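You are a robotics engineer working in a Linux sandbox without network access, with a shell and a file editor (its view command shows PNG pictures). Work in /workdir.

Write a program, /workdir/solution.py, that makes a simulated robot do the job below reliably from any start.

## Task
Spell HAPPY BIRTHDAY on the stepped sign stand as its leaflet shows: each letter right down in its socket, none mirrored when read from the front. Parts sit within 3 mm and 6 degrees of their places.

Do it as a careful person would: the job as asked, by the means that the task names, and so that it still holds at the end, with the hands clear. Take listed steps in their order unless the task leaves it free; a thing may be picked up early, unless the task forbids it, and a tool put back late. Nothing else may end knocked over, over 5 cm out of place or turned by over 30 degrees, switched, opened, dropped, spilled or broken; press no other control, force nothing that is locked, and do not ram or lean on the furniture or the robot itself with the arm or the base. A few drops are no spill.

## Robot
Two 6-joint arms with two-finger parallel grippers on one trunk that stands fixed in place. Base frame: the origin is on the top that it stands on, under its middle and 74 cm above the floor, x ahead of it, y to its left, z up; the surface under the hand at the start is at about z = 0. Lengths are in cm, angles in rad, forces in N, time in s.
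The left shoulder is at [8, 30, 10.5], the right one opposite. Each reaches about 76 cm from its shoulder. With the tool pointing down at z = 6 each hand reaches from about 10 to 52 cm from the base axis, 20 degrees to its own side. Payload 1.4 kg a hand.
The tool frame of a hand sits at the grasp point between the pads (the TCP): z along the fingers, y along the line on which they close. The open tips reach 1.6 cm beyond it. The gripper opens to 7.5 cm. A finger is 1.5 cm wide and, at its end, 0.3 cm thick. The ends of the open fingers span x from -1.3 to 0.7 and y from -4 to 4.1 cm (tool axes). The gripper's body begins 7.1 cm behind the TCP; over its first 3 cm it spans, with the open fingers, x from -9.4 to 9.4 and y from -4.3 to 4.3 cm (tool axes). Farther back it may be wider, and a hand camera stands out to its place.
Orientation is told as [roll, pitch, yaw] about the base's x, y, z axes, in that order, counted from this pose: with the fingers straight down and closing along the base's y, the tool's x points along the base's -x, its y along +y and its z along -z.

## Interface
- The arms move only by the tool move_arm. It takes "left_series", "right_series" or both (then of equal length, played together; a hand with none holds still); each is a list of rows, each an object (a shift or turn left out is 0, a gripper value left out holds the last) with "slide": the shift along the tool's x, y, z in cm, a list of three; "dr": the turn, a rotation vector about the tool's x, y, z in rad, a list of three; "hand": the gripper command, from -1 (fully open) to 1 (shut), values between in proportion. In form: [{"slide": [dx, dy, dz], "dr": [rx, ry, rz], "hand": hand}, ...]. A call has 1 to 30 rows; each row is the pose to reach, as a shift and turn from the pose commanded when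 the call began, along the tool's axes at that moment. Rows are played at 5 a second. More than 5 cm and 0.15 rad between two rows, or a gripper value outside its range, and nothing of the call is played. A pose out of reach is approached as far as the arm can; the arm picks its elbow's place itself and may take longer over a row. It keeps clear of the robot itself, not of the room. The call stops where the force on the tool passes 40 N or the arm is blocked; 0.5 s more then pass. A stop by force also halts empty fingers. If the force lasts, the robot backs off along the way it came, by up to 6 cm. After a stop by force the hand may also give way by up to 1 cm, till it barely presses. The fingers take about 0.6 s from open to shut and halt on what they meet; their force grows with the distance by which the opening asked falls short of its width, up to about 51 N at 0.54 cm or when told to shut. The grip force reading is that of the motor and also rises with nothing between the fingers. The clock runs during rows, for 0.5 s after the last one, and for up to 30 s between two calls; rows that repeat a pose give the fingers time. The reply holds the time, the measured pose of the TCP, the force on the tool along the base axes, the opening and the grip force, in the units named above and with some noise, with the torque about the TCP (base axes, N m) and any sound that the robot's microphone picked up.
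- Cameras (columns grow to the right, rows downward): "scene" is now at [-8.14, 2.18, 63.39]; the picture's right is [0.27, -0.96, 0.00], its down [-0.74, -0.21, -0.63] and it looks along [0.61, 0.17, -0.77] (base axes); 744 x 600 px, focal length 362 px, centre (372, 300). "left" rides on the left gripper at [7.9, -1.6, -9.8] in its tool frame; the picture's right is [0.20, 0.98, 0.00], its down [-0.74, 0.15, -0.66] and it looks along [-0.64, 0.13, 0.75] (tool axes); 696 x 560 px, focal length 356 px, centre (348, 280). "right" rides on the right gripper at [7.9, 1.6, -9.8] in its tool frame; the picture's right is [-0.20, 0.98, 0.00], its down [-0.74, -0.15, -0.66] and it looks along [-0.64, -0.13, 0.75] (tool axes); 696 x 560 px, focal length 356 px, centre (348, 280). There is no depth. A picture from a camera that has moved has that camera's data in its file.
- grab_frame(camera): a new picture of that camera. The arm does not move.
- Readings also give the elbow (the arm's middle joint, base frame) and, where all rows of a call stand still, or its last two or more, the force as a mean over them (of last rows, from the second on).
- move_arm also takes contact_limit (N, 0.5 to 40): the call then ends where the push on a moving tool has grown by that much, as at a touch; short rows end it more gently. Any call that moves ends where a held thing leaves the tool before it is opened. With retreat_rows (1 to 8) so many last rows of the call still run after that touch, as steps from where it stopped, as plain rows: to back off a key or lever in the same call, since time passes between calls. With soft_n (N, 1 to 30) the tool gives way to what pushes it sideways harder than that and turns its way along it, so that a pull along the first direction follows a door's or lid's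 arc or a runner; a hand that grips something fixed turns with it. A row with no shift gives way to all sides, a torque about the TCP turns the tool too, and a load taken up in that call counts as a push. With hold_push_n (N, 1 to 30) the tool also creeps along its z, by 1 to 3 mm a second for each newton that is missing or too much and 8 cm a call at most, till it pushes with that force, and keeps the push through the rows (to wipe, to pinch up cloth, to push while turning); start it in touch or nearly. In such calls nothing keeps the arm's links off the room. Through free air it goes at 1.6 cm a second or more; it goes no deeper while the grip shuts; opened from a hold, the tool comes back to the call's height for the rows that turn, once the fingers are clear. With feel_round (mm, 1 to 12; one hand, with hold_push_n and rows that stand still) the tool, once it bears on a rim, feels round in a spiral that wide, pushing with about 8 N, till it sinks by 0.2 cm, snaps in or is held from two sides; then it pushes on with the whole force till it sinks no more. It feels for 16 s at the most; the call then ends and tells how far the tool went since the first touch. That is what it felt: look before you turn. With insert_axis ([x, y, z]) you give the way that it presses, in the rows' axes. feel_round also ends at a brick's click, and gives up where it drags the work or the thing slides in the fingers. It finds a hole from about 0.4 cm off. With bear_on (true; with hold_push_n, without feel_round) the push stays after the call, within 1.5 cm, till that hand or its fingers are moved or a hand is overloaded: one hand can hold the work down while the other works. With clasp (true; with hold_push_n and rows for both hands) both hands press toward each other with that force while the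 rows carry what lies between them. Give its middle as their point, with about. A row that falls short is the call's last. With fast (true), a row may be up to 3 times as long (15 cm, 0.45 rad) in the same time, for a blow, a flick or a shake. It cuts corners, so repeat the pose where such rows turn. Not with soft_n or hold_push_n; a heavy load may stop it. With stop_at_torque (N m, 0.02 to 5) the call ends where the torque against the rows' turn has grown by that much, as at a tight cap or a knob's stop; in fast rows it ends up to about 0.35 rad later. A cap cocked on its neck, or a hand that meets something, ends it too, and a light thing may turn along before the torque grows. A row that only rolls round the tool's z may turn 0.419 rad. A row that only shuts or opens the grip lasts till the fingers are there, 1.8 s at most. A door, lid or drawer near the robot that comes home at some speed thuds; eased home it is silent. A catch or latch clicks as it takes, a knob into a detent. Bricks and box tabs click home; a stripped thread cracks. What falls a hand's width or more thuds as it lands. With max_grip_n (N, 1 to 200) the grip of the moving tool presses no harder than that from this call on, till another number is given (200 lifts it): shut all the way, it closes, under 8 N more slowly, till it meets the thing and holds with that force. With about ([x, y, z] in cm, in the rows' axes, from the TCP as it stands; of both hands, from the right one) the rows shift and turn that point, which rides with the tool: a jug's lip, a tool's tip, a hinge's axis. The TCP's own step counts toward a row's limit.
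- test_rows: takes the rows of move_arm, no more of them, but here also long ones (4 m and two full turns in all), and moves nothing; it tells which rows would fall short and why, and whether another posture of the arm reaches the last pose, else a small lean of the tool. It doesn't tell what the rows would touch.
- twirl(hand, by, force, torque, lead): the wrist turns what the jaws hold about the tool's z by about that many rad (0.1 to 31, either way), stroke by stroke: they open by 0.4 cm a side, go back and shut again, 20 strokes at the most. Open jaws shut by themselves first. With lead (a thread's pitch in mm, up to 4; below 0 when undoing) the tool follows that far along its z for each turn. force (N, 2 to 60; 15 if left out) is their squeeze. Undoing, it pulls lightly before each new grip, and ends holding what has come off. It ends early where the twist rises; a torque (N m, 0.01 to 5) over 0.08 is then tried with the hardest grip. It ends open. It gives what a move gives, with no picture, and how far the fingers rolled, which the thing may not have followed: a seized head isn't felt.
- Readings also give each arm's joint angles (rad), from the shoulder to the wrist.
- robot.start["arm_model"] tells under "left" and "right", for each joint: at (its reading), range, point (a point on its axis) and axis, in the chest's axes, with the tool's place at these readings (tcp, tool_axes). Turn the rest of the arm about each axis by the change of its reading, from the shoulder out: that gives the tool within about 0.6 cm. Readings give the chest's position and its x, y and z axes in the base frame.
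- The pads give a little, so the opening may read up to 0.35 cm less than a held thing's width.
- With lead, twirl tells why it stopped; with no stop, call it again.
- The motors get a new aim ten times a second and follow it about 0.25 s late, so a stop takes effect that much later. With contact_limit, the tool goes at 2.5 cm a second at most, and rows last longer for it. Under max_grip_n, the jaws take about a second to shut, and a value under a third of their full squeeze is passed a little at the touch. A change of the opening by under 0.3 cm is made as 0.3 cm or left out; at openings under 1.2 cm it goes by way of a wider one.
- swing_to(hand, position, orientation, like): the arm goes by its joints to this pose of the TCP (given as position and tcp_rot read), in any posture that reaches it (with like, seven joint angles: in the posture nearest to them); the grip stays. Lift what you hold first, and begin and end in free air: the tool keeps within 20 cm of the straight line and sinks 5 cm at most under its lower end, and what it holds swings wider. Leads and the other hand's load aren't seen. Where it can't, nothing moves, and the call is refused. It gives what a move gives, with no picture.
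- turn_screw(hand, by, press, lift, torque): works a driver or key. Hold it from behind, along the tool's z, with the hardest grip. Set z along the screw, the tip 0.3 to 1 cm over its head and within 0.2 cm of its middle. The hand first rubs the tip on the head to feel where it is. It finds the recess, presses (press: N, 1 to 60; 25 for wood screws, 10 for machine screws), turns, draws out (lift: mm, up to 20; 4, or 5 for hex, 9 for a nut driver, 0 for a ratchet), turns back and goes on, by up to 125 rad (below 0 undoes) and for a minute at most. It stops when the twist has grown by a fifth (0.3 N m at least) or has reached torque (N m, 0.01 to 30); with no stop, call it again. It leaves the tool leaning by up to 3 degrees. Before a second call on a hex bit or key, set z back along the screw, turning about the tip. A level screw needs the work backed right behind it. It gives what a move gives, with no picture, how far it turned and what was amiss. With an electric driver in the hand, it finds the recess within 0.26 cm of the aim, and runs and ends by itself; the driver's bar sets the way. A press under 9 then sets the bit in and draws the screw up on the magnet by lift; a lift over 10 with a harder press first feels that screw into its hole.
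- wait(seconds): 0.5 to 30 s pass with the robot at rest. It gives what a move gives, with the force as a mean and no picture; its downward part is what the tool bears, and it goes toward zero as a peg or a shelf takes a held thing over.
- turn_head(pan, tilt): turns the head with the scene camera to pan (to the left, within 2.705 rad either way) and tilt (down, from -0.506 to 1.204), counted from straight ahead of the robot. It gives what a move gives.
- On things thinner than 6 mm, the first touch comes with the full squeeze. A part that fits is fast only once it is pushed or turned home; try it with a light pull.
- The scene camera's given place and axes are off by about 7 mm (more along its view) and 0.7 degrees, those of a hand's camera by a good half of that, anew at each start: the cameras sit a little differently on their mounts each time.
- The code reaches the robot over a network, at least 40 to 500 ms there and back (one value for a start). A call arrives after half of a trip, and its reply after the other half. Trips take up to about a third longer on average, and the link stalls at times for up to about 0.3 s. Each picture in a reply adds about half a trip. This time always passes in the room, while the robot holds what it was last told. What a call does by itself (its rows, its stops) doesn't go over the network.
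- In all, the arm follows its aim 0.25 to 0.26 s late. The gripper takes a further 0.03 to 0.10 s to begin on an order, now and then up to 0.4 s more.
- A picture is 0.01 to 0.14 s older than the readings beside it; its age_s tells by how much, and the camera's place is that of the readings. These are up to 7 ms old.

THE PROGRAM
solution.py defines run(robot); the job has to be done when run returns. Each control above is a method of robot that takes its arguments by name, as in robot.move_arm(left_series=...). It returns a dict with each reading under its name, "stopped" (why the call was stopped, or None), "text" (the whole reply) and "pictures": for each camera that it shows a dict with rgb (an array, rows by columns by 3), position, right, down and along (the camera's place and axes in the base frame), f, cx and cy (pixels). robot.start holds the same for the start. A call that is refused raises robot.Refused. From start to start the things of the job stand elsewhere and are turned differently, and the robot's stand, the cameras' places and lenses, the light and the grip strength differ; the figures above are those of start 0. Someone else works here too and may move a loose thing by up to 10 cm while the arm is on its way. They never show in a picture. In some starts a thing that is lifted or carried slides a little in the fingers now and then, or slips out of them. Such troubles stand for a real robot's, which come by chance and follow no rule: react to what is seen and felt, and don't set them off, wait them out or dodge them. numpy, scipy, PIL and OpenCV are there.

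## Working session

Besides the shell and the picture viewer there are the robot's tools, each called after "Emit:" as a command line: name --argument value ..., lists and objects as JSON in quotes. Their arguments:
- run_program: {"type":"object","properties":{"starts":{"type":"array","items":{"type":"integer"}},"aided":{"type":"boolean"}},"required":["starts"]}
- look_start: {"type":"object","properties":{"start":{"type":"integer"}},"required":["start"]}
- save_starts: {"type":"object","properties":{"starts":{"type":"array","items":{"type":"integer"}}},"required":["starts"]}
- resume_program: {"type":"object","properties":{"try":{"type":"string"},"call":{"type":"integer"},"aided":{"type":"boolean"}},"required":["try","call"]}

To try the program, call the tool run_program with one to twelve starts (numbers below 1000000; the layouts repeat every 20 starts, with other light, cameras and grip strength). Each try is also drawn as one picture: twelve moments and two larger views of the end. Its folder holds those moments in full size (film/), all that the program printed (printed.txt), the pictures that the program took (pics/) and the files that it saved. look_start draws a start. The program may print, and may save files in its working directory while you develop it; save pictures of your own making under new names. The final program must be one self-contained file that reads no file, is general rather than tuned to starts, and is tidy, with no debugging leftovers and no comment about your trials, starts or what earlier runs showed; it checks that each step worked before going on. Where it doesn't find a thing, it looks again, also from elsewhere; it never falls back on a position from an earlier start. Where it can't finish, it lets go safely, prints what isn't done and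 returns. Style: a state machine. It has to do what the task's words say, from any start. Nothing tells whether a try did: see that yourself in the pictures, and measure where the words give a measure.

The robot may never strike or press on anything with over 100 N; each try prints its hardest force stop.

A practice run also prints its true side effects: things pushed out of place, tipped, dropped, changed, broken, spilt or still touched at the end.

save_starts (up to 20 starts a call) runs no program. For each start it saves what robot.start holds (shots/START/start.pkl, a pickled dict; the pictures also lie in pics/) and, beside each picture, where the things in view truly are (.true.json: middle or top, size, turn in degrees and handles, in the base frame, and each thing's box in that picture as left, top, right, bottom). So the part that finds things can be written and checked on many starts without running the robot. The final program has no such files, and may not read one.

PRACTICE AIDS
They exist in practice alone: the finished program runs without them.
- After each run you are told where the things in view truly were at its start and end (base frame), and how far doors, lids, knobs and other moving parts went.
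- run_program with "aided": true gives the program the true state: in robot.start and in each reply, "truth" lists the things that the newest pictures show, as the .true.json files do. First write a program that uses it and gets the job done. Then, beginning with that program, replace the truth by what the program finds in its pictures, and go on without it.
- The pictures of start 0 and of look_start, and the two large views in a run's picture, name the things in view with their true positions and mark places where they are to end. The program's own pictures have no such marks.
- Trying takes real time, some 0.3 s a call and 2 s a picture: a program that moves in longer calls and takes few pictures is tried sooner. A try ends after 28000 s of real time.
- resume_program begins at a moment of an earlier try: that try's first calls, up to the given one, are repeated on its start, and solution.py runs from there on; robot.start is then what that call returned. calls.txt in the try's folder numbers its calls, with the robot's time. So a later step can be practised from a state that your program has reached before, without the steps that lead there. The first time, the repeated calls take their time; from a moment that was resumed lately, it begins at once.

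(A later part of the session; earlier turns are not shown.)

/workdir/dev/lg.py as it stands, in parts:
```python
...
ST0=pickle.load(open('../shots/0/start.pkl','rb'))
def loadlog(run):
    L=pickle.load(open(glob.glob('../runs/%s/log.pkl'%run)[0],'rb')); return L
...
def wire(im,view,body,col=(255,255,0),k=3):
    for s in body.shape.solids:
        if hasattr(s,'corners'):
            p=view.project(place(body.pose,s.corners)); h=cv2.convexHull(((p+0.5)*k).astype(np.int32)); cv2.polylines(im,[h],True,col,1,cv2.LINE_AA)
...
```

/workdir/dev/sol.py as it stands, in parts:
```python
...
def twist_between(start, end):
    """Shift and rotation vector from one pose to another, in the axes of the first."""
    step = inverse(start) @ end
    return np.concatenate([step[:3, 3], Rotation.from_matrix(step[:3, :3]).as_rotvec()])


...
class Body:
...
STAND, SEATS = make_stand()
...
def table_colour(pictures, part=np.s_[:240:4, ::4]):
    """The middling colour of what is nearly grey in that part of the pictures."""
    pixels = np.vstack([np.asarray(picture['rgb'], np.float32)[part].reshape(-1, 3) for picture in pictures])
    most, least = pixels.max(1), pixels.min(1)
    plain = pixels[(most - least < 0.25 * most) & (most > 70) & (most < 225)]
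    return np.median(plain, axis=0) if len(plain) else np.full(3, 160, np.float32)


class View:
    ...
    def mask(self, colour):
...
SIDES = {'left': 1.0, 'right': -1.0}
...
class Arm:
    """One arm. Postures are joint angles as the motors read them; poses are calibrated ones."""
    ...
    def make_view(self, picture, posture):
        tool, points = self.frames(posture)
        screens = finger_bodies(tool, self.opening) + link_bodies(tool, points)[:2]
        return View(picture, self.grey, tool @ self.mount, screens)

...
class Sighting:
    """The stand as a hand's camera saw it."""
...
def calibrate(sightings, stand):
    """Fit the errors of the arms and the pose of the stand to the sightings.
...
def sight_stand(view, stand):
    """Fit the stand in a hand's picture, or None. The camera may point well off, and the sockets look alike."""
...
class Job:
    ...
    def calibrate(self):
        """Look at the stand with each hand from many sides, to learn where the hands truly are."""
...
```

Emit:
run_program --starts '[400,401,402,403,404,405,406,407,408,409]'

```text
start 400: the program ran to its end; ended at 989 s after 582 calls; force stops 0; side effects: none; picture: runs/033_start400/film.png
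truly, at the start (base frame, cm): birthday sign stand middle [36.2, 15.6, 3.4], turned -86.0 degrees; capital h sign letter middle [25.8, 3.9, 2.5], turned -49.0 degrees; capital p sign letter middle [43.0, -8.8, 2.5], turned -146.0 degrees; capital p sign letter middle [41.5, 43.3, 2.5], turned -62.0 degrees; capital y sign letter middle [24.9, 13.1, 2.5], turned 49.0 degrees; capital b sign letter middle [21.2, -3.9, 2.5], turned -109.0 degrees; capital i sign letter middle [37.1, 37.5, 2.5], turned 133.0 degrees; capital r sign letter middle [20.3, 19.8, 2.5], turned -48.0 degrees; capital t sign letter middle [19.2, 10.5, 2.5], turned -107.0 degrees; capital h sign letter middle [33.7, -7.6, 2.5], turned -57.0 degrees; capital d sign letter middle [24.6, 30.0, 2.5], turned -78.0 degrees; capital a sign letter middle [25.1, -13.0, 2.5], turned -163.0 degrees; capital y sign letter middle [32.2, 45.2, 2.5], turned -52.0 degrees; screen panel middle [42.0, -27.0, 2.0], turned -90.0 degrees; eraser bar middle [33.0, -27.0, 2.8], turned 0.0 degrees; parts rest middle [35.0, -27.0, 1.0], turned -90.0 degrees
truly, at the end (base frame, cm): birthday sign stand middle [36.2, 15.6, 3.4], turned -86.0 degrees; capital h sign letter middle [38.9, 23.8, 8.5], turned -85.0 degrees; capital a sign letter middle [39.2, 19.8, 8.5], turned -85.0 degrees; capital p sign letter middle [39.8, 11.8, 8.5], turned -86.0 degrees; capital p sign letter middle [39.5, 15.8, 8.5], turned -85.0 degrees; capital y sign letter middle [40.1, 7.9, 8.5], turned -85.0 degrees; capital b sign letter middle [32.6, 29.3, 3.9], turned -85.0 degrees; capital i sign letter middle [33.0, 25.3, 3.9], turned -86.0 degrees; capital r sign letter middle [33.3, 21.4, 3.9], turned -85.0 degrees; capital t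 sign letter middle [33.6, 17.4, 3.9], turned -85.0 degrees; capital h sign letter middle [33.9, 13.3, 3.9], turned -85.0 degrees; capital d sign letter middle [34.2, 9.4, 3.9], turned -85.0 degrees; capital a sign letter middle [34.5, 5.4, 3.9], turned -86.0 degrees; capital y sign letter middle [34.8, 1.4, 3.9], turned 95.0 degrees
HAPPY BIRTHDAY stands on the sign.
calls 582 pictures 88 cpu 162 MB 427 (-1, -1)

start 401: the program ran to its end; ended at 952 s after 579 calls; force stops 0; side effects: none; picture: runs/033_start401/film.png
truly, at the start (base frame, cm): birthday sign stand middle [39.1, 15.8, 3.4], turned -92.0 degrees; capital h sign letter middle [13.4, 12.4, 2.5], turned -125.0 degrees; capital p sign letter middle [39.2, -5.2, 2.5], turned -147.0 degrees; capital p sign letter middle [45.6, 40.2, 2.5], turned -63.0 degrees; capital y sign letter middle [21.9, 19.8, 2.5], turned -129.0 degrees; capital b sign letter middle [31.4, -5.9, 2.5], turned -100.0 degrees; capital i sign letter middle [34.7, 38.1, 2.5], turned 118.0 degrees; capital r sign letter middle [27.7, 17.9, 2.5], turned -91.0 degrees; capital t sign letter middle [19.1, 12.2, 2.5], turned -150.0 degrees; capital h sign letter middle [35.3, -17.1, 2.5], turned -83.0 degrees; capital d sign letter middle [14.8, 27.1, 2.5], turned 77.0 degrees; capital a sign letter middle [27.1, -13.9, 2.5], turned 134.0 degrees; capital y sign letter middle [46.5, 47.1, 2.5], turned 31.0 degrees; screen panel middle [42.0, -27.0, 2.0], turned -90.0 degrees; eraser bar middle [33.0, -27.0, 2.8], turned 0.0 degrees; parts rest middle [35.0, -27.0, 1.0], turned -90.0 degrees
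truly, at the end (base frame, cm): birthday sign stand middle [39.1, 15.8, 3.4], turned -92.0 degrees; capital h sign letter middle [42.7, 23.7, 8.5], turned -92.0 degrees; capital a sign letter middle [42.5, 19.7, 8.5], turned -92.0 degrees; capital p sign letter middle [42.2, 11.7, 8.5], turned -92.0 degrees; capital p sign letter middle [42.4, 15.7, 8.5], turned -92.0 degrees; capital y sign letter middle [36.1, 2.0, 3.9], turned -92.0 degrees; capital b sign letter middle [37.1, 29.9, 3.9], turned -92.0 degrees; capital i sign letter middle [37.0, 25.9, 3.9], turned 88.0 degrees; capital r sign letter middle [36.8, 21.9, 3.9], turned -92.0 degrees; capital t sign letter middle [36.6, 18.0, 3.9], turned -92.0 degrees; capital h sign letter middle [36.5, 14.0, 3.9], turned -92.0 degrees; capital d sign letter middle [36.3, 10.0, 3.9], turned -92.0 degrees; capital a sign letter middle [36.2, 5.9, 3.9], turned -92.0 degrees; capital y sign letter middle [42.0, 7.7, 8.5], turned -92.0 degrees
HAPPY BIRTHDAY stands on the sign.
calls 579 pictures 90 cpu 177 MB 411 (-1, -1)

start 402: the program ran to its end; ended at 1021 s after 613 calls; force stops 0; side effects: none; picture: runs/033_start402/film.png
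truly, at the start (base frame, cm): birthday sign stand middle [42.7, 17.5, 3.4], turned -98.0 degrees; capital h sign letter middle [28.8, -4.8, 2.5], turned -80.0 degrees; capital a sign letter middle [20.1, 41.2, 2.5], turned 63.0 degrees; capital p sign letter middle [46.3, -5.4, 2.5], turned -170.0 degrees; capital p sign letter middle [47.1, 39.1, 2.5], turned -142.0 degrees; capital y sign letter middle [26.0, 19.2, 2.5], turned 32.0 degrees; capital b sign letter middle [38.8, -3.9, 2.5], turned -85.0 degrees; capital i sign letter middle [29.4, 29.2, 2.5], turned 139.0 degrees; capital r sign letter middle [29.7, 14.5, 2.5], turned -7.0 degrees; capital t sign letter middle [29.3, 3.9, 2.5], turned -102.0 degrees; capital h sign letter middle [52.6, -16.5, 2.5], turned -63.0 degrees; capital d sign letter middle [39.6, 44.1, 2.5], turned 79.0 degrees; capital a sign letter middle [39.9, -10.0, 2.5], turned 143.0 degrees; capital y sign letter middle [38.8, 50.3, 2.5], turned 30.0 degrees; eraser bar middle [38.0, -27.0, 2.8], turned 0.0 degrees; parts rest middle [40.0, -27.0, 1.0], turned -90.0 degrees
truly, at the end (base frame, cm): birthday sign stand middle [42.7, 17.5, 3.4], turned -98.0 degrees; capital h sign letter middle [47.1, 25.0, 8.5], turned 82.0 degrees; capital a sign letter middle [46.6, 21.0, 8.5], turned -98.0 degrees; capital p sign letter middle [45.4, 13.1, 8.5], turned -98.0 degrees; capital p sign letter middle [46.0, 17.0, 8.5], turned -98.0 degrees; capital y sign letter middle [44.8, 9.1, 8.5], turned -98.0 degrees; capital b sign letter middle [42.2, 31.7, 3.9], turned -98.0 degrees; capital i sign letter middle [41.7, 27.8, 3.9], turned -98.0 degrees; capital r sign letter middle [41.1, 23.8, 3.9], turned -98.0 degrees; capital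 t sign letter middle [40.5, 19.8, 3.9], turned 82.0 degrees; capital h sign letter middle [40.0, 15.9, 3.9], turned 82.0 degrees; capital d sign letter middle [39.4, 11.9, 3.9], turned -98.0 degrees; capital a sign letter middle [38.9, 8.0, 3.9], turned -98.0 degrees; capital y sign letter middle [38.3, 4.0, 3.9], turned -98.0 degrees
HAPPY BIRTHDAY stands on the sign.
calls 613 pictures 96 cpu 181 MB 449 (-1, -1)

start 403: the program ran to its end; ended at 1171 s after 586 calls; force stops 0; side effects: none; picture: runs/033_start403/film.png
truly, at the start (base frame, cm): birthday sign stand middle [38.9, 6.9, 3.4], turned -87.0 degrees; capital h sign letter middle [21.4, -14.6, 2.5], turned -94.0 degrees; capital a sign letter middle [17.1, 22.4, 2.5], turned 81.0 degrees; capital p sign letter middle [37.3, -20.6, 2.5], turned 174.0 degrees; capital p sign letter middle [41.8, 29.1, 2.5], turned -50.0 degrees; capital y sign letter middle [25.8, 20.0, 2.5], turned -14.0 degrees; capital b sign letter middle [36.8, -15.3, 2.5], turned -94.0 degrees; capital i sign letter middle [35.2, 30.8, 2.5], turned -179.0 degrees; capital r sign letter middle [27.0, 11.2, 2.5], turned -45.0 degrees; capital t sign letter middle [26.1, -1.8, 2.5], turned -149.0 degrees; capital h sign letter middle [43.9, -24.4, 2.5], turned -45.0 degrees; capital d sign letter middle [19.5, 15.7, 2.5], turned 129.0 degrees; capital a sign letter middle [31.3, -16.9, 2.5], turned -81.0 degrees; capital y sign letter middle [35.1, 39.1, 2.5], turned 89.0 degrees; screen panel middle [42.0, -37.0, 2.0], turned -90.0 degrees; eraser bar middle [33.0, -37.0, 2.8], turned 0.0 degrees
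truly, at the end (base frame, cm): birthday sign stand middle [38.9, 6.9, 3.4], turned -87.0 degrees; capital h sign letter middle [41.8, 15.1, 8.5], turned -87.0 degrees; capital a sign letter middle [42.0, 11.1, 8.5], turned 93.0 degrees; capital p sign letter middle [42.3, 3.1, 8.5], turned -87.0 degrees; capital p sign letter middle [42.2, 7.1, 8.5], turned -87.0 degrees; capital y sign letter middle [42.5, -0.9, 8.5], turned -87.0 degrees; capital b sign letter middle [35.8, 20.8, 3.9], turned -87.0 degrees; capital i sign letter middle [35.9, 16.8, 3.9], turned 93.0 degrees; capital r sign letter middle [36.1, 12.8, 3.9], turned -87.0 degrees; capital t sign letter middle [36.3, 8.8, 3.9], turned 93.0 degrees; capital h sign letter middle [36.5, 4.8, 3.9], turned 92.0 degrees; capital d sign letter middle [36.7, 0.8, 3.9], turned -87.0 degrees; capital a sign letter middle [36.8, -3.1, 3.9], turned -88.0 degrees; capital y sign letter middle [37.0, -7.2, 3.9], turned -87.0 degrees
HAPPY BIRTHDAY stands on the sign.
calls 586 pictures 91 cpu 179 MB 447 (-1, -1)

start 404: the program ran to its end; ended at 1069 s after 668 calls; force stops 0; side effects: none; picture: runs/033_start404/film.png
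truly, at the start (base frame, cm): birthday sign stand middle [35.7, 12.4, 3.4], turned -86.0 degrees; capital h sign letter middle [14.3, -0.2, 2.5], turned -85.0 degrees; capital a sign letter middle [17.0, 33.1, 2.5], turned 101.0 degrees; capital p sign letter middle [40.4, -7.9, 2.5], turned 171.0 degrees; capital p sign letter middle [44.0, 37.3, 2.5], turned -79.0 degrees; capital y sign letter middle [12.8, 11.2, 2.5], turned 47.0 degrees; capital b sign letter middle [32.9, -12.9, 2.5], turned -116.0 degrees; capital i sign letter middle [29.2, 32.7, 2.5], turned 109.0 degrees; capital r sign letter middle [25.5, 21.6, 2.5], turned -4.0 degrees; capital t sign letter middle [24.8, 2.5, 2.5], turned -137.0 degrees; capital h sign letter middle [18.7, -7.3, 2.5], turned -45.0 degrees; capital d sign letter middle [16.4, 23.8, 2.5], turned 78.0 degrees; capital a sign letter middle [11.6, -13.6, 2.5], turned -158.0 degrees; capital y sign letter middle [33.0, 41.1, 2.5], turned -79.0 degrees; screen panel middle [37.0, -32.0, 2.0], turned -90.0 degrees; parts rest middle [30.0, -32.0, 1.0], turned -90.0 degrees
truly, at the end (base frame, cm): birthday sign stand middle [35.6, 6.9, 3.4], turned -88.0 degrees; capital h sign letter middle [33.2, 4.8, 3.9], turned -87.0 degrees; capital a sign letter middle [33.6, -3.2, 3.9], turned -87.0 degrees; capital p sign letter middle [39.1, 3.1, 8.5], turned -88.0 degrees; capital p sign letter middle [38.9, 7.1, 8.5], turned -87.0 degrees; capital y sign letter middle [39.3, -0.9, 8.5], turned 93.0 degrees; capital b sign letter middle [32.5, 20.8, 3.9], turned -88.0 degrees; capital i sign letter middle [32.7, 16.8, 3.9], turned -88.0 degrees; capital r sign letter middle [32.9, 12.8, 3.9], turned -87.0 degrees; capital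 t sign letter middle [33.0, 8.8, 3.9], turned 93.0 degrees; capital h sign letter middle [38.6, 15.1, 8.5], turned -87.0 degrees; capital d sign letter middle [33.4, 0.8, 3.9], turned -87.0 degrees; capital a sign letter middle [38.8, 11.1, 8.5], turned -87.0 degrees; capital y sign letter middle [33.7, -7.2, 3.9], turned 93.0 degrees; drawing board case middle [25.7, -54.0, 1.0], turned -90.0 degrees
HAPPY BIRTHDAY stands on the sign.
calls 668 pictures 110 cpu 167 MB 418 (-1, -1)

start 405: the simulator could not run this start; take another

start 406: the program ran to its end; ended at 1162 s after 633 calls; force stops 0; side effects: none; picture: runs/033_start406/film.png
truly, at the start (base frame, cm): birthday sign stand middle [45.3, 10.4, 3.4], turned -86.0 degrees; capital h sign letter middle [24.5, 2.1, 2.5], turned -112.0 degrees; capital a sign letter middle [31.5, 43.1, 2.5], turned 5.0 degrees; capital p sign letter middle [35.0, -3.0, 2.5], turned -3.0 degrees; capital p sign letter middle [43.6, 36.3, 2.5], turned -38.0 degrees; capital y sign letter middle [34.3, 25.8, 2.5], turned -17.0 degrees; capital b sign letter middle [38.8, -10.3, 2.5], turned -142.0 degrees; capital i sign letter middle [39.0, 33.5, 2.5], turned 98.0 degrees; capital r sign letter middle [33.4, 4.2, 2.5], turned -45.0 degrees; capital t sign letter middle [22.7, 12.1, 2.5], turned -91.0 degrees; capital h sign letter middle [53.0, -20.6, 2.5], turned -111.0 degrees; capital d sign letter middle [26.4, 30.6, 2.5], turned 50.0 degrees; capital a sign letter middle [41.6, -18.6, 2.5], turned -136.0 degrees; capital y sign letter middle [37.4, 41.4, 2.5], turned -61.0 degrees; eraser bar middle [38.0, -32.0, 2.8], turned 0.0 degrees; parts rest middle [40.0, -32.0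, 1.0], turned -90.0 degrees
truly, at the end (base frame, cm): birthday sign stand middle [45.3, 10.4, 3.4], turned -87.0 degrees; capital h sign letter middle [48.1, 18.6, 8.5], turned -86.0 degrees; capital a sign letter middle [48.4, 14.6, 8.5], turned -86.0 degrees; capital p sign letter middle [48.6, 10.6, 8.5], turned -86.0 degrees; capital p sign letter middle [48.8, 6.6, 8.5], turned -86.0 degrees; capital y sign letter middle [49.0, 2.6, 8.5], turned -87.0 degrees; capital b sign letter middle [42.0, 24.2, 3.9], turned -87.0 degrees; capital i sign letter middle [42.2, 20.3, 3.9], turned 93.0 degrees; capital r sign letter middle [42.4, 16.2, 3.9], turned -86.0 degrees; capital t sign letter middle [42.7, 12.3, 3.9], turned -87.0 degrees; capital h sign letter middle [42.9, 8.3, 3.9], turned -87.0 degrees; capital d sign letter middle [43.1, 4.3, 3.9], turned -86.0 degrees; capital a sign letter middle [43.4, 0.3, 3.9], turned -87.0 degrees; capital y sign letter middle [43.6, -3.7, 3.9], turned -86.0 degrees
HAPPY BIRTHDAY stands on the sign.
calls 633 pictures 96 cpu 168 MB 446 (-1, -1)

start 407: the program ran to its end; ended at 957 s after 584 calls; force stops 0; side effects: none; picture: runs/033_start407/film.png
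truly, at the start (base frame, cm): birthday sign stand middle [44.2, 15.1, 3.4], turned -89.0 degrees; capital h sign letter middle [23.5, 2.4, 2.5], turned -107.0 degrees; capital a sign letter middle [21.6, 40.9, 2.5], turned 87.0 degrees; capital p sign letter middle [51.4, -5.8, 2.5], turned -124.0 degrees; capital p sign letter middle [46.8, 38.2, 2.5], turned -70.0 degrees; capital y sign letter middle [22.8, 17.1, 2.5], turned 11.0 degrees; capital b sign letter middle [39.1, -6.6, 2.5], turned -105.0 degrees; capital i sign letter middle [35.6, 36.4, 2.5], turned 90.0 degrees; capital r sign letter middle [34.5, 17.7, 2.5], turned 125.0 degrees; capital t sign letter middle [23.2, 12.2, 2.5], turned -135.0 degrees; capital h sign letter middle [34.3, -1.3, 2.5], turned -113.0 degrees; capital d sign letter middle [40.0, 44.0, 2.5], turned 19.0 degrees; capital a sign letter middle [41.5, -17.4, 2.5], turned 179.0 degrees; capital y sign letter middle [51.5, 51.3, 2.5], turned 64.0 degrees; eraser bar middle [38.0, -27.0, 2.8], turned 0.0 degrees; parts rest middle [40.0, -27.0, 1.0], turned -90.0 degrees
truly, at the end (base frame, cm): birthday sign stand middle [44.2, 15.1, 3.4], turned -89.0 degrees; capital h sign letter middle [41.8, 13.1, 3.9], turned -88.0 degrees; capital a sign letter middle [47.4, 19.2, 8.5], turned -89.0 degrees; capital p sign letter middle [47.6, 11.2, 8.5], turned -88.0 degrees; capital p sign letter middle [47.5, 15.2, 8.5], turned -89.0 degrees; capital y sign letter middle [47.7, 7.2, 8.5], turned -88.0 degrees; capital b sign letter middle [41.4, 29.1, 3.9], turned -88.0 degrees; capital i sign letter middle [41.5, 25.0, 3.9], turned 92.0 degrees; capital r sign letter middle [41.6, 21.1, 3.9], turned -89.0 degrees; capital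 t sign letter middle [41.7, 17.0, 3.9], turned 91.0 degrees; capital h sign letter middle [47.3, 23.2, 8.5], turned -89.0 degrees; capital d sign letter middle [41.8, 9.1, 3.9], turned -88.0 degrees; capital a sign letter middle [41.9, 5.1, 3.9], turned -89.0 degrees; capital y sign letter middle [42.0, 1.1, 3.9], turned -88.0 degrees
HAPPY BIRTHDAY stands on the sign.
calls 584 pictures 90 cpu 170 MB 449 (-1, -1)

start 408: the program ran to its end; ended at 1087 s after 591 calls; force stops 0; side effects: none; picture: runs/033_start408/film.png
truly, at the start (base frame, cm): birthday sign stand middle [43.3, 20.3, 3.4], turned -95.0 degrees; capital h sign letter middle [33.1, 4.6, 2.5], turned -68.0 degrees; capital p sign letter middle [46.9, -5.1, 2.5], turned 12.0 degrees; capital p sign letter middle [49.7, 44.8, 2.5], turned -29.0 degrees; capital y sign letter middle [32.6, 29.2, 2.5], turned -25.0 degrees; capital b sign letter middle [41.0, -2.4, 2.5], turned -129.0 degrees; capital i sign letter middle [39.4, 40.5, 2.5], turned 95.0 degrees; capital r sign letter middle [28.2, 23.3, 2.5], turned 138.0 degrees; capital t sign letter middle [30.2, 13.9, 2.5], turned -130.0 degrees; capital h sign letter middle [37.4, -10.6, 2.5], turned -111.0 degrees; capital d sign letter middle [29.1, 35.9, 2.5], turned 79.0 degrees; capital a sign letter middle [24.5, -5.9, 2.5], turned -172.0 degrees; capital y sign letter middle [42.0, 52.2, 2.5], turned -29.0 degrees; eraser bar middle [38.0, -22.0, 2.8], turned 0.0 degrees; parts rest middle [40.0, -22.0, 1.0], turned -90.0 degrees; screen panel middle [47.0, -22.0, 2.0], turned -90.0 degrees
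truly, at the end (base frame, cm): birthday sign stand middle [43.3, 20.3, 3.4], turned -95.0 degrees; capital h sign letter middle [47.2, 28.0, 8.5], turned 85.0 degrees; capital a sign letter middle [40.0, 10.5, 3.9], turned -94.0 degrees; capital p sign letter middle [46.3, 16.0, 8.5], turned -95.0 degrees; capital p sign letter middle [46.6, 20.0, 8.5], turned -94.0 degrees; capital y sign letter middle [45.9, 12.0, 8.5], turned -94.0 degrees; capital b sign letter middle [41.9, 34.4, 3.9], turned -95.0 degrees; capital i sign letter middle [41.6, 30.4, 3.9], turned 85.0 degrees; capital r sign letter middle [41.3, 26.4, 3.9], turned -95.0 degrees; capital t sign letter middle [41.0, 22.5, 3.9], turned -95.0 degrees; capital h sign letter middle [40.6, 18.5, 3.9], turned -95.0 degrees; capital d sign letter middle [40.3, 14.5, 3.9], turned -94.0 degrees; capital a sign letter middle [46.9, 24.0, 8.5], turned 85.0 degrees; capital y sign letter middle [39.7, 6.5, 3.9], turned -95.0 degrees
HAPPY BIRTHDAY stands on the sign.
calls 591 pictures 91 cpu 184 MB 446 (-1, -1)

start 409: the program ran to its end; ended at 1232 s after 619 calls; force stops 0; side effects: none; picture: runs/033_start409/film.png
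truly, at the start (base frame, cm): birthday sign stand middle [43.0, 24.0, 3.4], turned -96.0 degrees; capital h sign letter middle [27.4, 8.4, 2.5], turned -68.0 degrees; capital a sign letter middle [23.2, 36.5, 2.5], turned 90.0 degrees; capital p sign letter middle [49.3, -3.4, 2.5], turned -147.0 degrees; capital p sign letter middle [48.4, 46.2, 2.5], turned -71.0 degrees; capital y sign letter middle [25.5, 29.5, 2.5], turned 6.0 degrees; capital b sign letter middle [41.2, 0.8, 2.5], turned -128.0 degrees; capital i sign letter middle [38.3, 46.7, 2.5], turned 127.0 degrees; capital r sign letter middle [32.2, 24.9, 2.5], turned 57.0 degrees; capital t sign letter middle [29.3, 18.2, 2.5], turned -150.0 degrees; capital h sign letter middle [44.1, -8.0, 2.5], turned -64.0 degrees; capital d sign letter middle [30.6, 31.3, 2.5], turned 70.0 degrees; capital a sign letter middle [33.4, -5.7, 2.5], turned 166.0 degrees; capital y sign letter middle [51.2, 51.4, 2.5], turned -37.0 degrees; eraser bar middle [38.0, -22.0, 2.8], turned 0.0 degrees; parts rest middle [40.0, -22.0, 1.0], turned -90.0 degrees
truly, at the end (base frame, cm): birthday sign stand middle [43.0, 24.0, 3.4], turned -96.0 degrees; capital h sign letter middle [47.0, 31.7, 8.5], turned 84.0 degrees; capital a sign letter middle [39.6, 14.3, 3.9], turned 85.0 degrees; capital p sign letter middle [45.9, 19.7, 8.5], turned -95.0 degrees; capital p sign letter middle [46.3, 23.6, 8.5], turned -96.0 degrees; capital y sign letter middle [45.5, 15.7, 8.5], turned -95.0 degrees; capital b sign letter middle [41.9, 38.2, 3.9], turned -95.0 degrees; capital i sign letter middle [41.5, 34.2, 3.9], turned 85.0 degrees; capital r sign letter middle [41.1, 30.2, 3.9], turned -95.0 degrees; capital t sign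 letter middle [40.7, 26.2, 3.9], turned -95.0 degrees; capital h sign letter middle [40.3, 22.3, 3.9], turned 84.0 degrees; capital d sign letter middle [39.9, 18.3, 3.9], turned -96.0 degrees; capital a sign letter middle [46.7, 27.7, 8.5], turned 84.0 degrees; capital y sign letter middle [39.2, 10.3, 3.9], turned -95.0 degrees
HAPPY BIRTHDAY stands on the sign.
calls 619 pictures 93 cpu 195 MB 450 (-1, -1)
```

```bash
cd /workdir; ls runs | grep 033; ls runs/033_start405; for d in runs/033_*; do echo == $d; grep -E 'STOP|halted|moved in|MOVED|FAILED|gone|not shown|changed|divert|search|calibration|examine|no way|locate' $d/notes.txt | cut -c1-200; done; ps aux | head -20; uptime
```

```text
033_start400
033_start401
033_start402
033_start403
033_start404
033_start405
033_start406
033_start407
033_start408
033_start409
notes.txt
pics
printed.txt
solution.py
== runs/033_start400
[7] locate 588 0.927 [-263.699   15.995   -0.108   -0.003    0.001   -1.499]
[65] calibration 16 16 2 (np.float64(0.8210985676440424), np.float64(0.004910476380996166))
[66] search [] 13 0 0
== runs/033_start401
[7] locate 577 0.916 [-261.672   16.5      0.283    0.006    0.015   -1.613]
[63] calibration 16 16 2 (np.float64(1.102390857580887), np.float64(8.909120225108883e-05))
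[64] search [] 13 0 0
== runs/033_start402
[7] locate 572 0.911 [-256.294   16.81     0.473    0.007   -0.027   -1.731]
[67] calibration 16 16 2 (np.float64(1.5136034810754002), np.float64(0.019495108544221228))
[68] search [] 13 0 0
[470] pick: changed True (np.float64(2.2747835179205955), np.float64(0.027835291647954525))
== runs/033_start403
[7] locate 588 0.927 [-262.942    7.623    0.107    0.001    0.004   -1.533]
[68] calibration 16 16 2 (np.float64(2.6573383849232717), np.float64(0.00801730651042942))
[69] search [] 13 0 0
== runs/033_start404
[7] locate 591 0.932 [-264.633   12.89     0.253    0.004    0.004   -1.521]
[34] moved in calibrate
[37] locate 588 0.927 [ 5.475 -0.333 -0.017  0.004  0.004 -0.017]
[92] calibration 16 8 1 (np.float64(0.9934199838285205), np.float64(0.01079642620717846))
[94] search [] 13 0 0
[130] pick: changed False (np.float64(0.31257516830503296), np.float64(0.03569397634710891))
[412]   hold 57 72 93 [ 0.194 -0.009 -0.155 -0.004 -0.047 -0.001] MOVED
[483]   hold 33 64 81 [ 0.166  0.009 -0.326 -0.001 -0.038 -0.001] MOVED
[623]   hold 29 56 106 [-0.007  0.014 -0.251  0.003  0.008  0.001] MOVED
== runs/033_start405
[7] locate 582 0.924 [-264.58    15.878    0.121    0.003   -0.014   -1.525]
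[65] calibration 16 16 2 (np.float64(2.1874356556808467), np.float64(0.01164162919665901))
== runs/033_start406
[7] locate 588 0.927 [-254.999   10.427   -2.571   -0.014    0.004   -1.513]
[66] calibration 16 15 2 (np.float64(0.4358377821123974), np.float64(0.0006427751636155583))
[67] search [] 13 0 0
== runs/033_start407
[7] locate 569 0.903 [-255.749   14.733   -0.664   -0.001    0.      -1.555]
[64] calibration 16 16 2 (np.float64(0.2210053241840231), np.float64(0.0035298724313688238))
[65] search [] 13 0 0
== runs/033_start408
[7] locate 563 0.896 [-256.406   20.398    1.493    0.008   -0.005   -1.66 ]
[67] calibration 16 16 2 (np.float64(0.4957595720292834), np.float64(0.005699823340800772))
[68] search [] 13 0 0
[324]   hold 45 71 109 [-0.229 -0.027 -0.044 -0.003  0.045 -0.   ] MOVED
== runs/033_start409
[7] locate 562 0.895 [-258.381   23.689   -0.378   -0.012   -0.018   -1.649]
[68] calibration 16 16 2 (np.float64(1.5268618445664368), np.float64(0.02024057781954735))
[69] search [] 13 0 0
USER       PID %CPU %MEM    VSZ   RSS TTY      STAT START   TIME COMMAND
root         1  0.6  0.3  67276 14156 ?        S<Ll Dec25   3:50 /process_api --firecracker-init --addr 0.0.0.0:2024 --max-ws-buffer-size 32768 --block-local-connections --log-vsock-port 5002 --control-vsock-port 5001 --listen-vsock-port 2024 --tcp-readiness-only --auth-required
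root         2  0.0  0.0      0     0 ?        S    Dec25   0:00 [kthreadd]
root         3  0.0  0.0      0     0 ?        S    Dec25   0:00 [pool_workqueue_release]
root         4  0.0  0.0      0     0 ?        I<   Dec25   0:00 [kworker/R-rcu_gp]
root         5  0.0  0.0      0     0 ?        I<   Dec25   0:00 [kworker/R-sync_wq]
root         6  0.0  0.0      0     0 ?        I<   Dec25   0:00 [kworker/R-kvfree_rcu_reclaim]
root         7  0.0  0.0      0     0 ?        I<   Dec25   0:00 [kworker/R-slub_flushwq]
root         8  0.0  0.0      0     0 ?        I<   Dec25   0:00 [kworker/R-netns]
root        10  0.0  0.0      0     0 ?        I<   Dec25   0:00 [kworker/0:0H-kblockd]
root        13  0.0  0.0      0     0 ?        I<   Dec25   0:00 [kworker/R-mm_percpu_wq]
root        14  0.0  0.0      0     0 ?        S    Dec25   0:00 [ksoftirqd/0]
root        15  0.0  0.0      0     0 ?        I    Dec25   0:06 [rcu_preempt]
root        16  0.0  0.0      0     0 ?        S    Dec25   0:00 [rcu_exp_par_gp_kthread_worker/0]
root        17  0.0  0.0      0     0 ?        S    Dec25   0:00 [rcu_exp_gp_kthread_worker]
root        18  0.0  0.0      0     0 ?        S    Dec25   0:00 [migration/0]
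root        19  0.0  0.0      0     0 ?        I<   Dec25   0:00 [kworker/R-vmap_drain]
root        20  0.0  0.0      0     0 ?        I<   Dec25   0:00 [kworker/R-vmap_drain_helpers]
root        21  0.0  0.0      0     0 ?        S    Dec25   0:00 [cpuhp/0]
root        22  0.0  0.0      0     0 ?        S    Dec25   0:00 [cpuhp/1]
 08:12:47 up  9:09,  0 users,  load average: 0.25, 2.11, 5.61
```

```bash
cd /workdir; cat runs/033_start405/printed.txt; tail -22 runs/033_start405/notes.txt | cut -c1-150; ls -la --time-style=full-iso runs/033_start405 runs/033_start405/pics | tail -12; echo; sed -n 1,75p runs/033_start404/notes.txt | grep -v confirm | cut -c1-150; sed -n 25,40p runs/033_start404/calls.txt | cut -c1-200
```

```text
[29]   head 625 0.907 0.003
[32]   confirm 609 556 468
[32]   head 609 0.913 0.005
[35]   confirm 384 361 314
[35]   head 384 0.94 0.006
[40]   confirm 582 535 465
[40]   head 582 0.919 0.009
[43]   confirm 89 77 69
[43]   head 89 0.865 0.004
[46]   confirm 285 238 223
[46]   head 285 0.835 0.005
[49]   confirm 630 581 470
[49]   head 630 0.922 0.003
[52]   confirm 500 470 413
[52]   head 500 0.94 0.003
[56]   confirm 269 257 241
[56]   head 269 0.955 0.01
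[60]   confirm 630 583 471
[60]   head 630 0.925 0.006
[65]   confirm 630 577 472
[65]   head 630 0.916 0.003
[65] calibration 16 16 2 (np.float64(2.1874356556808467), np.float64(0.01164162919665901))
-rw-r--r-- 1 agent agent    193 1970-01-01 00:00:00.000000000 +0000 067_scene.json
-rw-r--r-- 1 agent agent 719795 1970-01-01 00:00:00.000000000 +0000 067_scene.png
-rw-r--r-- 1 agent agent    196 1970-01-01 00:00:00.000000000 +0000 070_right.json
-rw-r--r-- 1 agent agent 490516 1970-01-01 00:00:00.000000000 +0000 070_right.png
-rw-r--r-- 1 agent agent    192 1970-01-01 00:00:00.000000000 +0000 071_scene.json
-rw-r--r-- 1 agent agent 723469 1970-01-01 00:00:00.000000000 +0000 071_scene.png
-rw-r--r-- 1 agent agent    194 1970-01-01 00:00:00.000000000 +0000 073_right.json
-rw-r--r-- 1 agent agent 562802 1970-01-01 00:00:00.000000000 +0000 073_right.png
-rw-r--r-- 1 agent agent    193 1970-01-01 00:00:00.000000000 +0000 077_scene.json
-rw-r--r-- 1 agent agent 727393 1970-01-01 00:00:00.000000000 +0000 077_scene.png
-rw-r--r-- 1 agent agent    193 1970-01-01 00:00:00.000000000 +0000 078_scene.json
-rw-r--r-- 1 agent agent 727288 1970-01-01 00:00:00.000000000 +0000 078_scene.png

[7] locate 591 0.932 [-264.633   12.89     0.253    0.004    0.004   -1.521]
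[8]   head 634 0.937 0.001
[11]   head 493 0.925 0.004
[14]   head 634 0.931 0.003
[17]   head 523 0.941 0.002
[20]   head 634 0.934 0.003
[24]   head 322 0.972 0.011
[30]   head 2 1.0 0.01
[34] moved in calibrate
[37] locate 588 0.927 [ 5.475 -0.333 -0.017  0.004  0.004 -0.017]
[38]   head 634 0.927 0.001
[41]   head 590 0.915 0.003
[44]   head 15 0.667 0.008
[44]   head found None
[47]   head 326 0.942 0.004
[50]   head 634 0.929 0.002
[54]   head 634 0.929 0.002
[57]   head 625 0.931 0.003
[61]   head 505 0.952 0.007
[64]   head 192 0.984 0.005
[69]   head 634 0.929 0.004
[72]   head 621 0.928 0.003
[75]   head 634 0.931 0.005
[78]   head 39 0.923 0.004
[81]   head 431 0.9 0.007
[84]   head 302 0.947 0.007
[87]   head 634 0.929 0.004
[92]   head 634 0.929 0.001
[92] calibration 16 8 1 (np.float64(0.9934199838285205), np.float64(0.01079642620717846))
[93] new B [ 31.757 -13.076   2.505] True 0.988 41.972
[93] new T [23.645  2.369  2.579] True 0.837 29.491
[93] new P [42.767 37.291  2.548] True 0.999 40.96
[93] new P [39.39  -8.051  2.607] True 0.965 36.341
[93] new I [28.03  32.698  2.521] True 0.923 31.838
[93] new H [17.518 -7.472  2.482] True 0.975 48.658
[93] new Y [11.606 11.03   2.567] True 0.995 34.456
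[93] new R [24.212 21.474  2.57 ] True 0.932 26.563
[93] new H [13.166 -0.308  2.537] True 0.928 41.664
[93] new A [15.717 33.011  2.559] True 0.948 30.526
[93] new D [15.165 23.778  2.589] True 0.919 30.386
[93] new A [ 10.478 -13.521   2.509] True 0.987 46.397
[94] new Y [31.792 41.103  2.515] True 0.923 82.789
[94] search [] 13 0 0
[94] errand 0 H left 10 0 0.002 0.975
[95]   head 633 0.93 0.003
[98]   stand 292 0.873 0.223
[105]   hold 89 89 107 [ 0.117 -0.02  -0.038  0.011 -0.003 -0.004] 
25 45.1 s move_arm
26 49.3 s move_arm
27 53.5 s move_arm
28 57.5 s move_arm
29 57.5 s grab_frame
30 57.7 s grab_frame
31 60.4 s move_arm
32 62.5 s move_arm
33 62.6 s grab_frame
34 62.7 s grab_frame
35 67.8 s move_arm
36 72.6 s move_arm
37 72.7 s grab_frame
38 74.4 s grab_frame
39 79.8 s move_arm
40 79.9 s grab_frame
```

```bash
cd /workdir/dev; cat t63.py; cat t31.py | head -30; cat lg.py
```

```text
from t62 import *
rng=np.random.default_rng(int(sys.argv[2])); size=float(sys.argv[1])
for f in sorted(glob.glob('cal/*.pkl'))[int(sys.argv[2])%2::int(sys.argv[3])]:
    D=pickle.load(open(f,'rb'))
    delta={h:np.concatenate([rng.normal(0,size/8,3),rng.normal(0,size,3)]) for h in SIDES}
    D,arms,shots=load(f,delta); stand=D['rough']; t=time.time(); out=[]
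    for k in range(2):
        S=[]
        for a,p,q in shots:
            v=a.make_view(p,q); ft=sight_stand(v,stand)
            if ft: S.append(Sighting(a,q,v,ft))
        n=len(S); stand,S=calibrate(S,stand); out.append((n,len(S)))
    err=[(arms[h].errors-D['errors'][h]-np.append(delta[h],np.zeros(11))) for h in SIDES if D['errors'][h] is not None]
    print(f[4:-4],out,'minshare %.2f'%min(e.fit.share for e in S),'tot',[round(float(np.linalg.norm(arms[h].errors[3:6])),2) for h in SIDES],'dq %.3f dbase %.2f dstand %.2f'%(max(abs(e[:6]).max() for e in err),max(abs(e[12:15]).max() for e in err),gap(stand,D['stand'])[0]),'%.0fs'%(time.time()-t),flush=True)
from t27 import *
def restore(L,l):
    arms=[Arm(types.SimpleNamespace(start=ST0),h) for h in SIDES]; room=Room(arms)
    for a in arms:
        a.posture=a.command=PARKED; m=[x for x in L if x['side']==a.side and x['n']<=l['n']][-1]
        a.set_errors(l['errors'] if l['side']==a.side else m['errors'])
    room.working=arms; room.home=room.stand.pose=l['stand']; room.leaflet.pose=l['leaflet']; room.loose=[Letter(LETTERS[k],p,k,1,1,25) for k,p in l['loose']]
    room.seated={n:Letter(LETTERS[SEATS[n][0]],room.seat(n),SEATS[n][0],1,1,20) for n in l['seated']}
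    return arms,room
if __name__=='__main__':
  for run in ('017_start109','017_start106'):
    L=loadlog(run); l=L[-1]; arms,room=restore(L,l); arm=arms[l['side']=='right']; kind=l['errand'][0]
    letter=Letter(LETTERS[kind],np.eye(4),kind); g=Grip(l['hold'],1.276,0)
    print(twist_between(l['errand'][2],l['hold']))
    S=list(room.spots(letter,[np.eye(4)],600)); print(len(S))
    print([len(arm.way_up(room.stand.pose@s@g.hold)) for s in S][:60])
    print(room.relay(letter,[(arm,g,0)],[np.eye(4)],least=-0.4))
    print(arm.aim(room.stand.pose@l['errand'][3]@g.hold,-1),len(arm.way_up(room.stand.pose@l['errand'][3]@g.hold)))
  L=loadlog('017_start108'); l=L[-1]; arms,room=restore(L,l)
  for x in room.loose:
    if x.kind=='P': print(x.pose[:3,3],len(room.deliveries(x,3)),len(room.pickups(x,FACE_GRIPS+FOOT_GRIPS)))
  print(inverse(room.stand.pose)@room.leaflet.pose, [(x.kind,x.pose[:2,3]) for x in room.loose])
import pickle,glob,types,sys
from sol import *
import sol
from off import draw,crop,tpose
np.set_printoptions(precision=3,suppress=True,linewidth=200)
ST0=pickle.load(open('../shots/0/start.pkl','rb'))
def loadlog(run):
    L=pickle.load(open(glob.glob('../runs/%s/log.pkl'%run)[0],'rb')); return L
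def viewof(l):
    a=Arm(types.SimpleNamespace(start=ST0),l['side']); a.set_errors(l['errors']); a.grey=l['grey']; a.opening=l['opening']
    pic=dict(l['pic']); pic['rgb']=cv2.imdecode(pic['rgb'],1)
    a.posture=l['posture']; v=a.make_view(pic,l['posture']); return a,v
def wire(im,view,body,col=(255,255,0),k=3):
    for s in body.shape.solids:
        if hasattr(s,'corners'):
            p=view.project(place(body.pose,s.corners)); h=cv2.convexHull(((p+0.5)*k).astype(np.int32)); cv2.polylines(im,[h],True,col,1,cv2.LINE_AA)
def resid(l,v,S,pose,held,roi=(140,0,490,300),k=4,reach=5):
    im=cv2.imdecode(l['pic']['rgb'],1)[:,:,::-1]; x0,y0,x1,y1=roi
    c=cv2.resize(im[y0:y1,x0:x1],None,fx=k,fy=k,interpolation=cv2.INTER_CUBIC)
    P,uv,n,_=v.find_edges(Body(S,pose),held,reach,None); e=v.edge_errors(pose,np.eye(4),P,uv,n)[0]
    for q,ee,nn in zip(v.project(place(pose,P)),e,n):
        p=((q+0.5)-[x0,y0])*k-0.5; cv2.circle(c,tuple((p*16).astype(int)),20,(0,0,255),-1,cv2.LINE_AA,4); cv2.line(c,tuple((p*16).astype(int)),tuple(((p-ee*nn*20)*16).astype(int)),(255,0,0),1,cv2.LINE_AA,4)
    return c
```

```bash
cd /workdir/dev; dmesg 2>/dev/null | tail -5; cat > t72.py <<'EOF'
from lg import *
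L=loadlog('033_start404'); C=[l for l in L if l['state']=='calibrate' and l['n']>37]
arms={h:Arm(types.SimpleNamespace(start=ST0),h) for h in SIDES}
shots=[]
for l in C:
    pic=dict(l['pic']); pic['rgb']=cv2.imdecode(pic['rgb'],1); shots.append((arms[l['side']],pic,l['posture']))
for a in arms.values(): a.grey=table_colour([p for e,p,_ in shots if e is a]); print(a.side,a.grey)
stand=C[0]['stand']; ims=[]
for k in range(2):
    S=[]
    for a,p,q in shots:
        v=a.make_view(p,q); ft=sight_stand(v,stand)
        print(k,a.side,ft and (ft.hits,round(ft.share,2),twist_between(stand,ft.pose)), v.mask('wood').sum())
        if ft: S.append(Sighting(a,q,v,ft))
        if k==0:
            im=p['rgb'][:,:,::-1].copy(); wire(im,v,Body(STAND,stand),k=1); ims.append(cv2.resize(im,None,fx=.5,fy=.5,interpolation=cv2.INTER_AREA))
    stand,S=calibrate(S,stand); print(len(S),[s.arm.side for s in S])
cv2.imwrite('../view/c404.png',np.vstack([np.hstack(ims[i:i+4]) for i in range(0,16,4)]))
EOF
python t72.py
```

```text
left [157. 160. 156.]
right [191. 198. 195.]
0 left (462, 0.91, array([ 1.893,  0.433,  0.223,  0.018, -0.025, -0.003])) 71735
0 left (425, 0.95, array([ 1.791, -0.963, -0.832, -0.027, -0.043, -0.002])) 74317
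0 left (566, 0.95, array([ 1.723, -0.902,  0.064, -0.027, -0.048,  0.001])) 83583
0 left (504, 0.85, array([ 1.391,  0.521,  1.144,  0.03 , -0.017,  0.001])) 37227
0 left (397, 0.94, array([ 0.275,  0.574, -0.549,  0.035,  0.007,  0.008])) 49440
0 left (515, 0.9, array([ 0.26 ,  0.222,  0.332,  0.038,  0.018, -0.002])) 58413
0 left (296, 0.91, array([ 1.287, -0.187,  1.003,  0.007, -0.014, -0.01 ])) 47828
0 left None 49832
0 right None 27188
0 right None 24342
0 right None 15648
0 right None 27448
0 right None 32149
0 right None 32050
0 right None 15836
0 right None 36148
7 ['left', 'left', 'left', 'left', 'left', 'left', 'left']
1 left (467, 0.91, array([ 0.139,  0.033,  0.014, -0.   ,  0.   , -0.003])) 71735
1 left (420, 0.95, array([ 0.082, -0.114,  0.041, -0.003, -0.001, -0.003])) 74317
1 left (563, 0.95, array([-0.016,  0.079,  0.086,  0.001, -0.005,  0.003])) 83583
1 left (504, 0.85, array([ 0.032, -0.083, -0.017, -0.003,  0.001,  0.001])) 37227
1 left (397, 0.94, array([-0.096,  0.115,  0.025,  0.002, -0.001,  0.006])) 49440
1 left (518, 0.9, array([-0.034,  0.014,  0.   ,  0.003,  0.002, -0.001])) 58413
1 left (296, 0.92, array([-0.081, -0.119, -0.259, -0.009,  0.003, -0.006])) 47828
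1 left (314, 0.93, array([ 0.016,  0.105,  0.201,  0.002, -0.004, -0.002])) 49832
1 right None 27188
1 right None 24342
1 right None 15648
1 right None 27448
1 right None 32149
1 right None 32050
1 right None 15836
1 right None 36148
8 ['left', 'left', 'left', 'left', 'left', 'left', 'left', 'left']
```

View /workdir/view/c404.png

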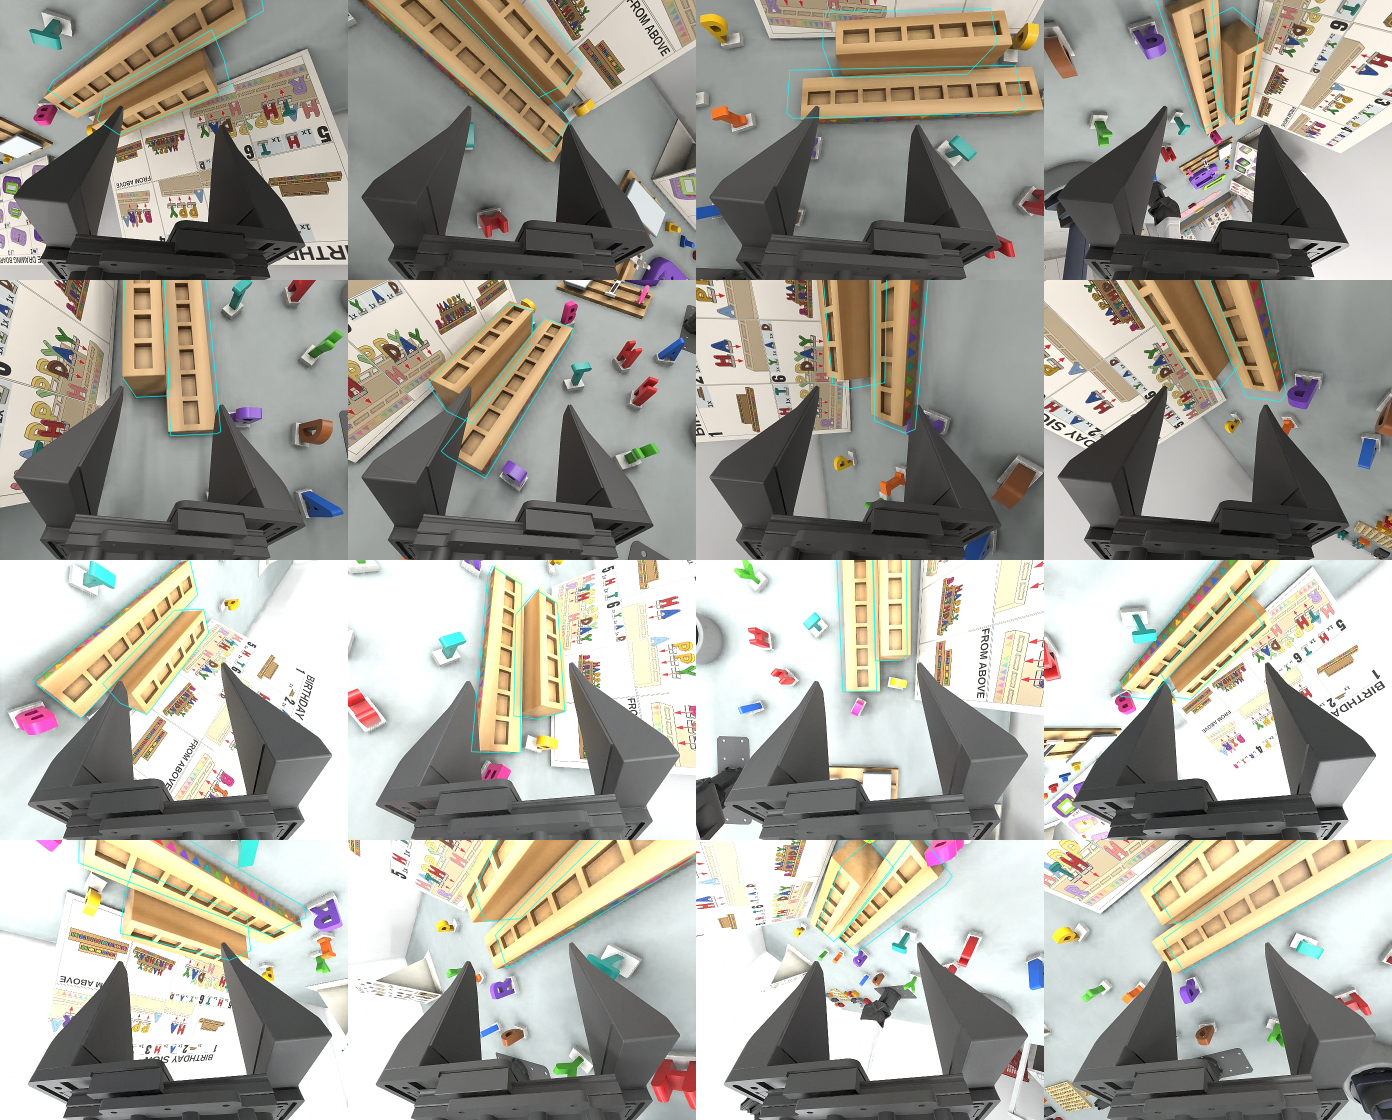

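```bash
cd /workdir/dev; cat > t73.py <<'EOF'
import glob,cv2,numpy as np,re,os
rows={}
for d in sorted(glob.glob('../runs/*_start*')):
    s=int(d.split('start')[1]); r={}
    for cam in ('left','right','scene'):
        fs=sorted(glob.glob(d+'/pics/*_%s.png'%cam))[:9]
        if len(fs)<6: continue
        part=np.s_[250:500:4,150:600:4] if cam=='scene' else np.s_[:240:4,::4]
        px=np.vstack([cv2.imread(f)[part].reshape(-1,3)[:,::-1] for f in fs]).astype(float)
        mx,mn=px.max(1),px.min(1); plain=px[(mx-mn<0.25*mx)&(mx>70)]
        r[cam]=(np.median(plain,axis=0),(mx>=252).mean())
    if len(r)==3: rows[s]=r
for cam in ('left','right','scene'):
    o=sorted(rows,key=lambda s:rows[s][cam][0].mean())
    print(cam,len(o),[(s,int(rows[s][cam][0].mean()),round(float(rows[s][cam][1]),2)) for s in o[:5]+[o[len(o)//2]]+o[-8:]])
EOF
python t73.py
```

```text
left 71 [(128, 120, 0.0), (2, 127, 0.0), (401, 135, 0.0), (211, 137, 0.0), (100, 137, 0.0), (408, 154, 0.0), (300, 177, 0.05), (3, 179, 0.12), (120, 179, 0.09), (316, 179, 0.06), (12, 180, 0.11), (10, 188, 0.08), (407, 191, 0.14), (308, 202, 0.22)]
right 71 [(2, 131, 0.0), (129, 132, 0.0), (12, 137, 0.0), (125, 139, 0.0), (409, 139, 0.0), (408, 160, 0.01), (100, 177, 0.03), (3, 179, 0.14), (122, 181, 0.06), (316, 181, 0.06), (311, 182, 0.09), (106, 184, 0.13), (112, 184, 0.12), (404, 252, 0.57)]
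scene 71 [(306, 120, 0.0), (202, 127, 0.0), (310, 132, 0.0), (2, 135, 0.0), (304, 138, 0.0), (122, 155, 0.0), (120, 171, 0.01), (102, 171, 0.01), (126, 173, 0.02), (108, 176, 0.02), (10, 177, 0.03), (319, 183, 0.03), (407, 184, 0.01), (311, 188, 0.04)]
```

Emit:
save_starts --starts '[404,1001,1002,1003,1004,1005,1006,1007,1008,1009,1010,1011,1012,1013,1014,1015,1016,1017,1018,1019]'

```text
shots/404: start.pkl, pics/000_scene.true.json, pics/000_right.true.json, pics/000_left.true.json
shots/1001: start.pkl, pics/000_scene.true.json, pics/000_right.true.json, pics/000_left.true.json
shots/1002: start.pkl, pics/000_scene.true.json, pics/000_right.true.json, pics/000_left.true.json
shots/1003: start.pkl, pics/000_scene.true.json, pics/000_right.true.json, pics/000_left.true.json
shots/1004: start.pkl, pics/000_scene.true.json, pics/000_right.true.json, pics/000_left.true.json
shots/1005: start.pkl, pics/000_scene.true.json, pics/000_right.true.json, pics/000_left.true.json
shots/1006: start.pkl, pics/000_scene.true.json, pics/000_right.true.json, pics/000_left.true.json
shots/1007: start.pkl, pics/000_scene.true.json, pics/000_right.true.json, pics/000_left.true.json
shots/1008: start.pkl, pics/000_scene.true.json, pics/000_right.true.json, pics/000_left.true.json
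shots/1009: start.pkl, pics/000_scene.true.json, pics/000_right.true.json, pics/000_left.true.json
shots/1010: start.pkl, pics/000_scene.true.json, pics/000_right.true.json, pics/000_left.true.json
shots/1011: start.pkl, pics/000_scene.true.json, pics/000_right.true.json, pics/000_left.true.json
shots/1012: start.pkl, pics/000_scene.true.json, pics/000_right.true.json, pics/000_left.true.json
shots/1013: start.pkl, pics/000_scene.true.json, pics/000_right.true.json, pics/000_left.true.json
shots/1014: start.pkl, pics/000_scene.true.json, pics/000_right.true.json, pics/000_left.true.json
shots/1015: start.pkl, pics/000_scene.true.json, pics/000_right.true.json, pics/000_left.true.json
shots/1016: start.pkl, pics/000_scene.true.json, pics/000_right.true.json, pics/000_left.true.json
shots/1017: start.pkl, pics/000_scene.true.json, pics/000_right.true.json, pics/000_left.true.json
shots/1018: start.pkl, pics/000_scene.true.json, pics/000_right.true.json, pics/000_left.true.json
shots/1019: start.pkl, pics/000_scene.true.json, pics/000_right.true.json, pics/000_left.true.json
```

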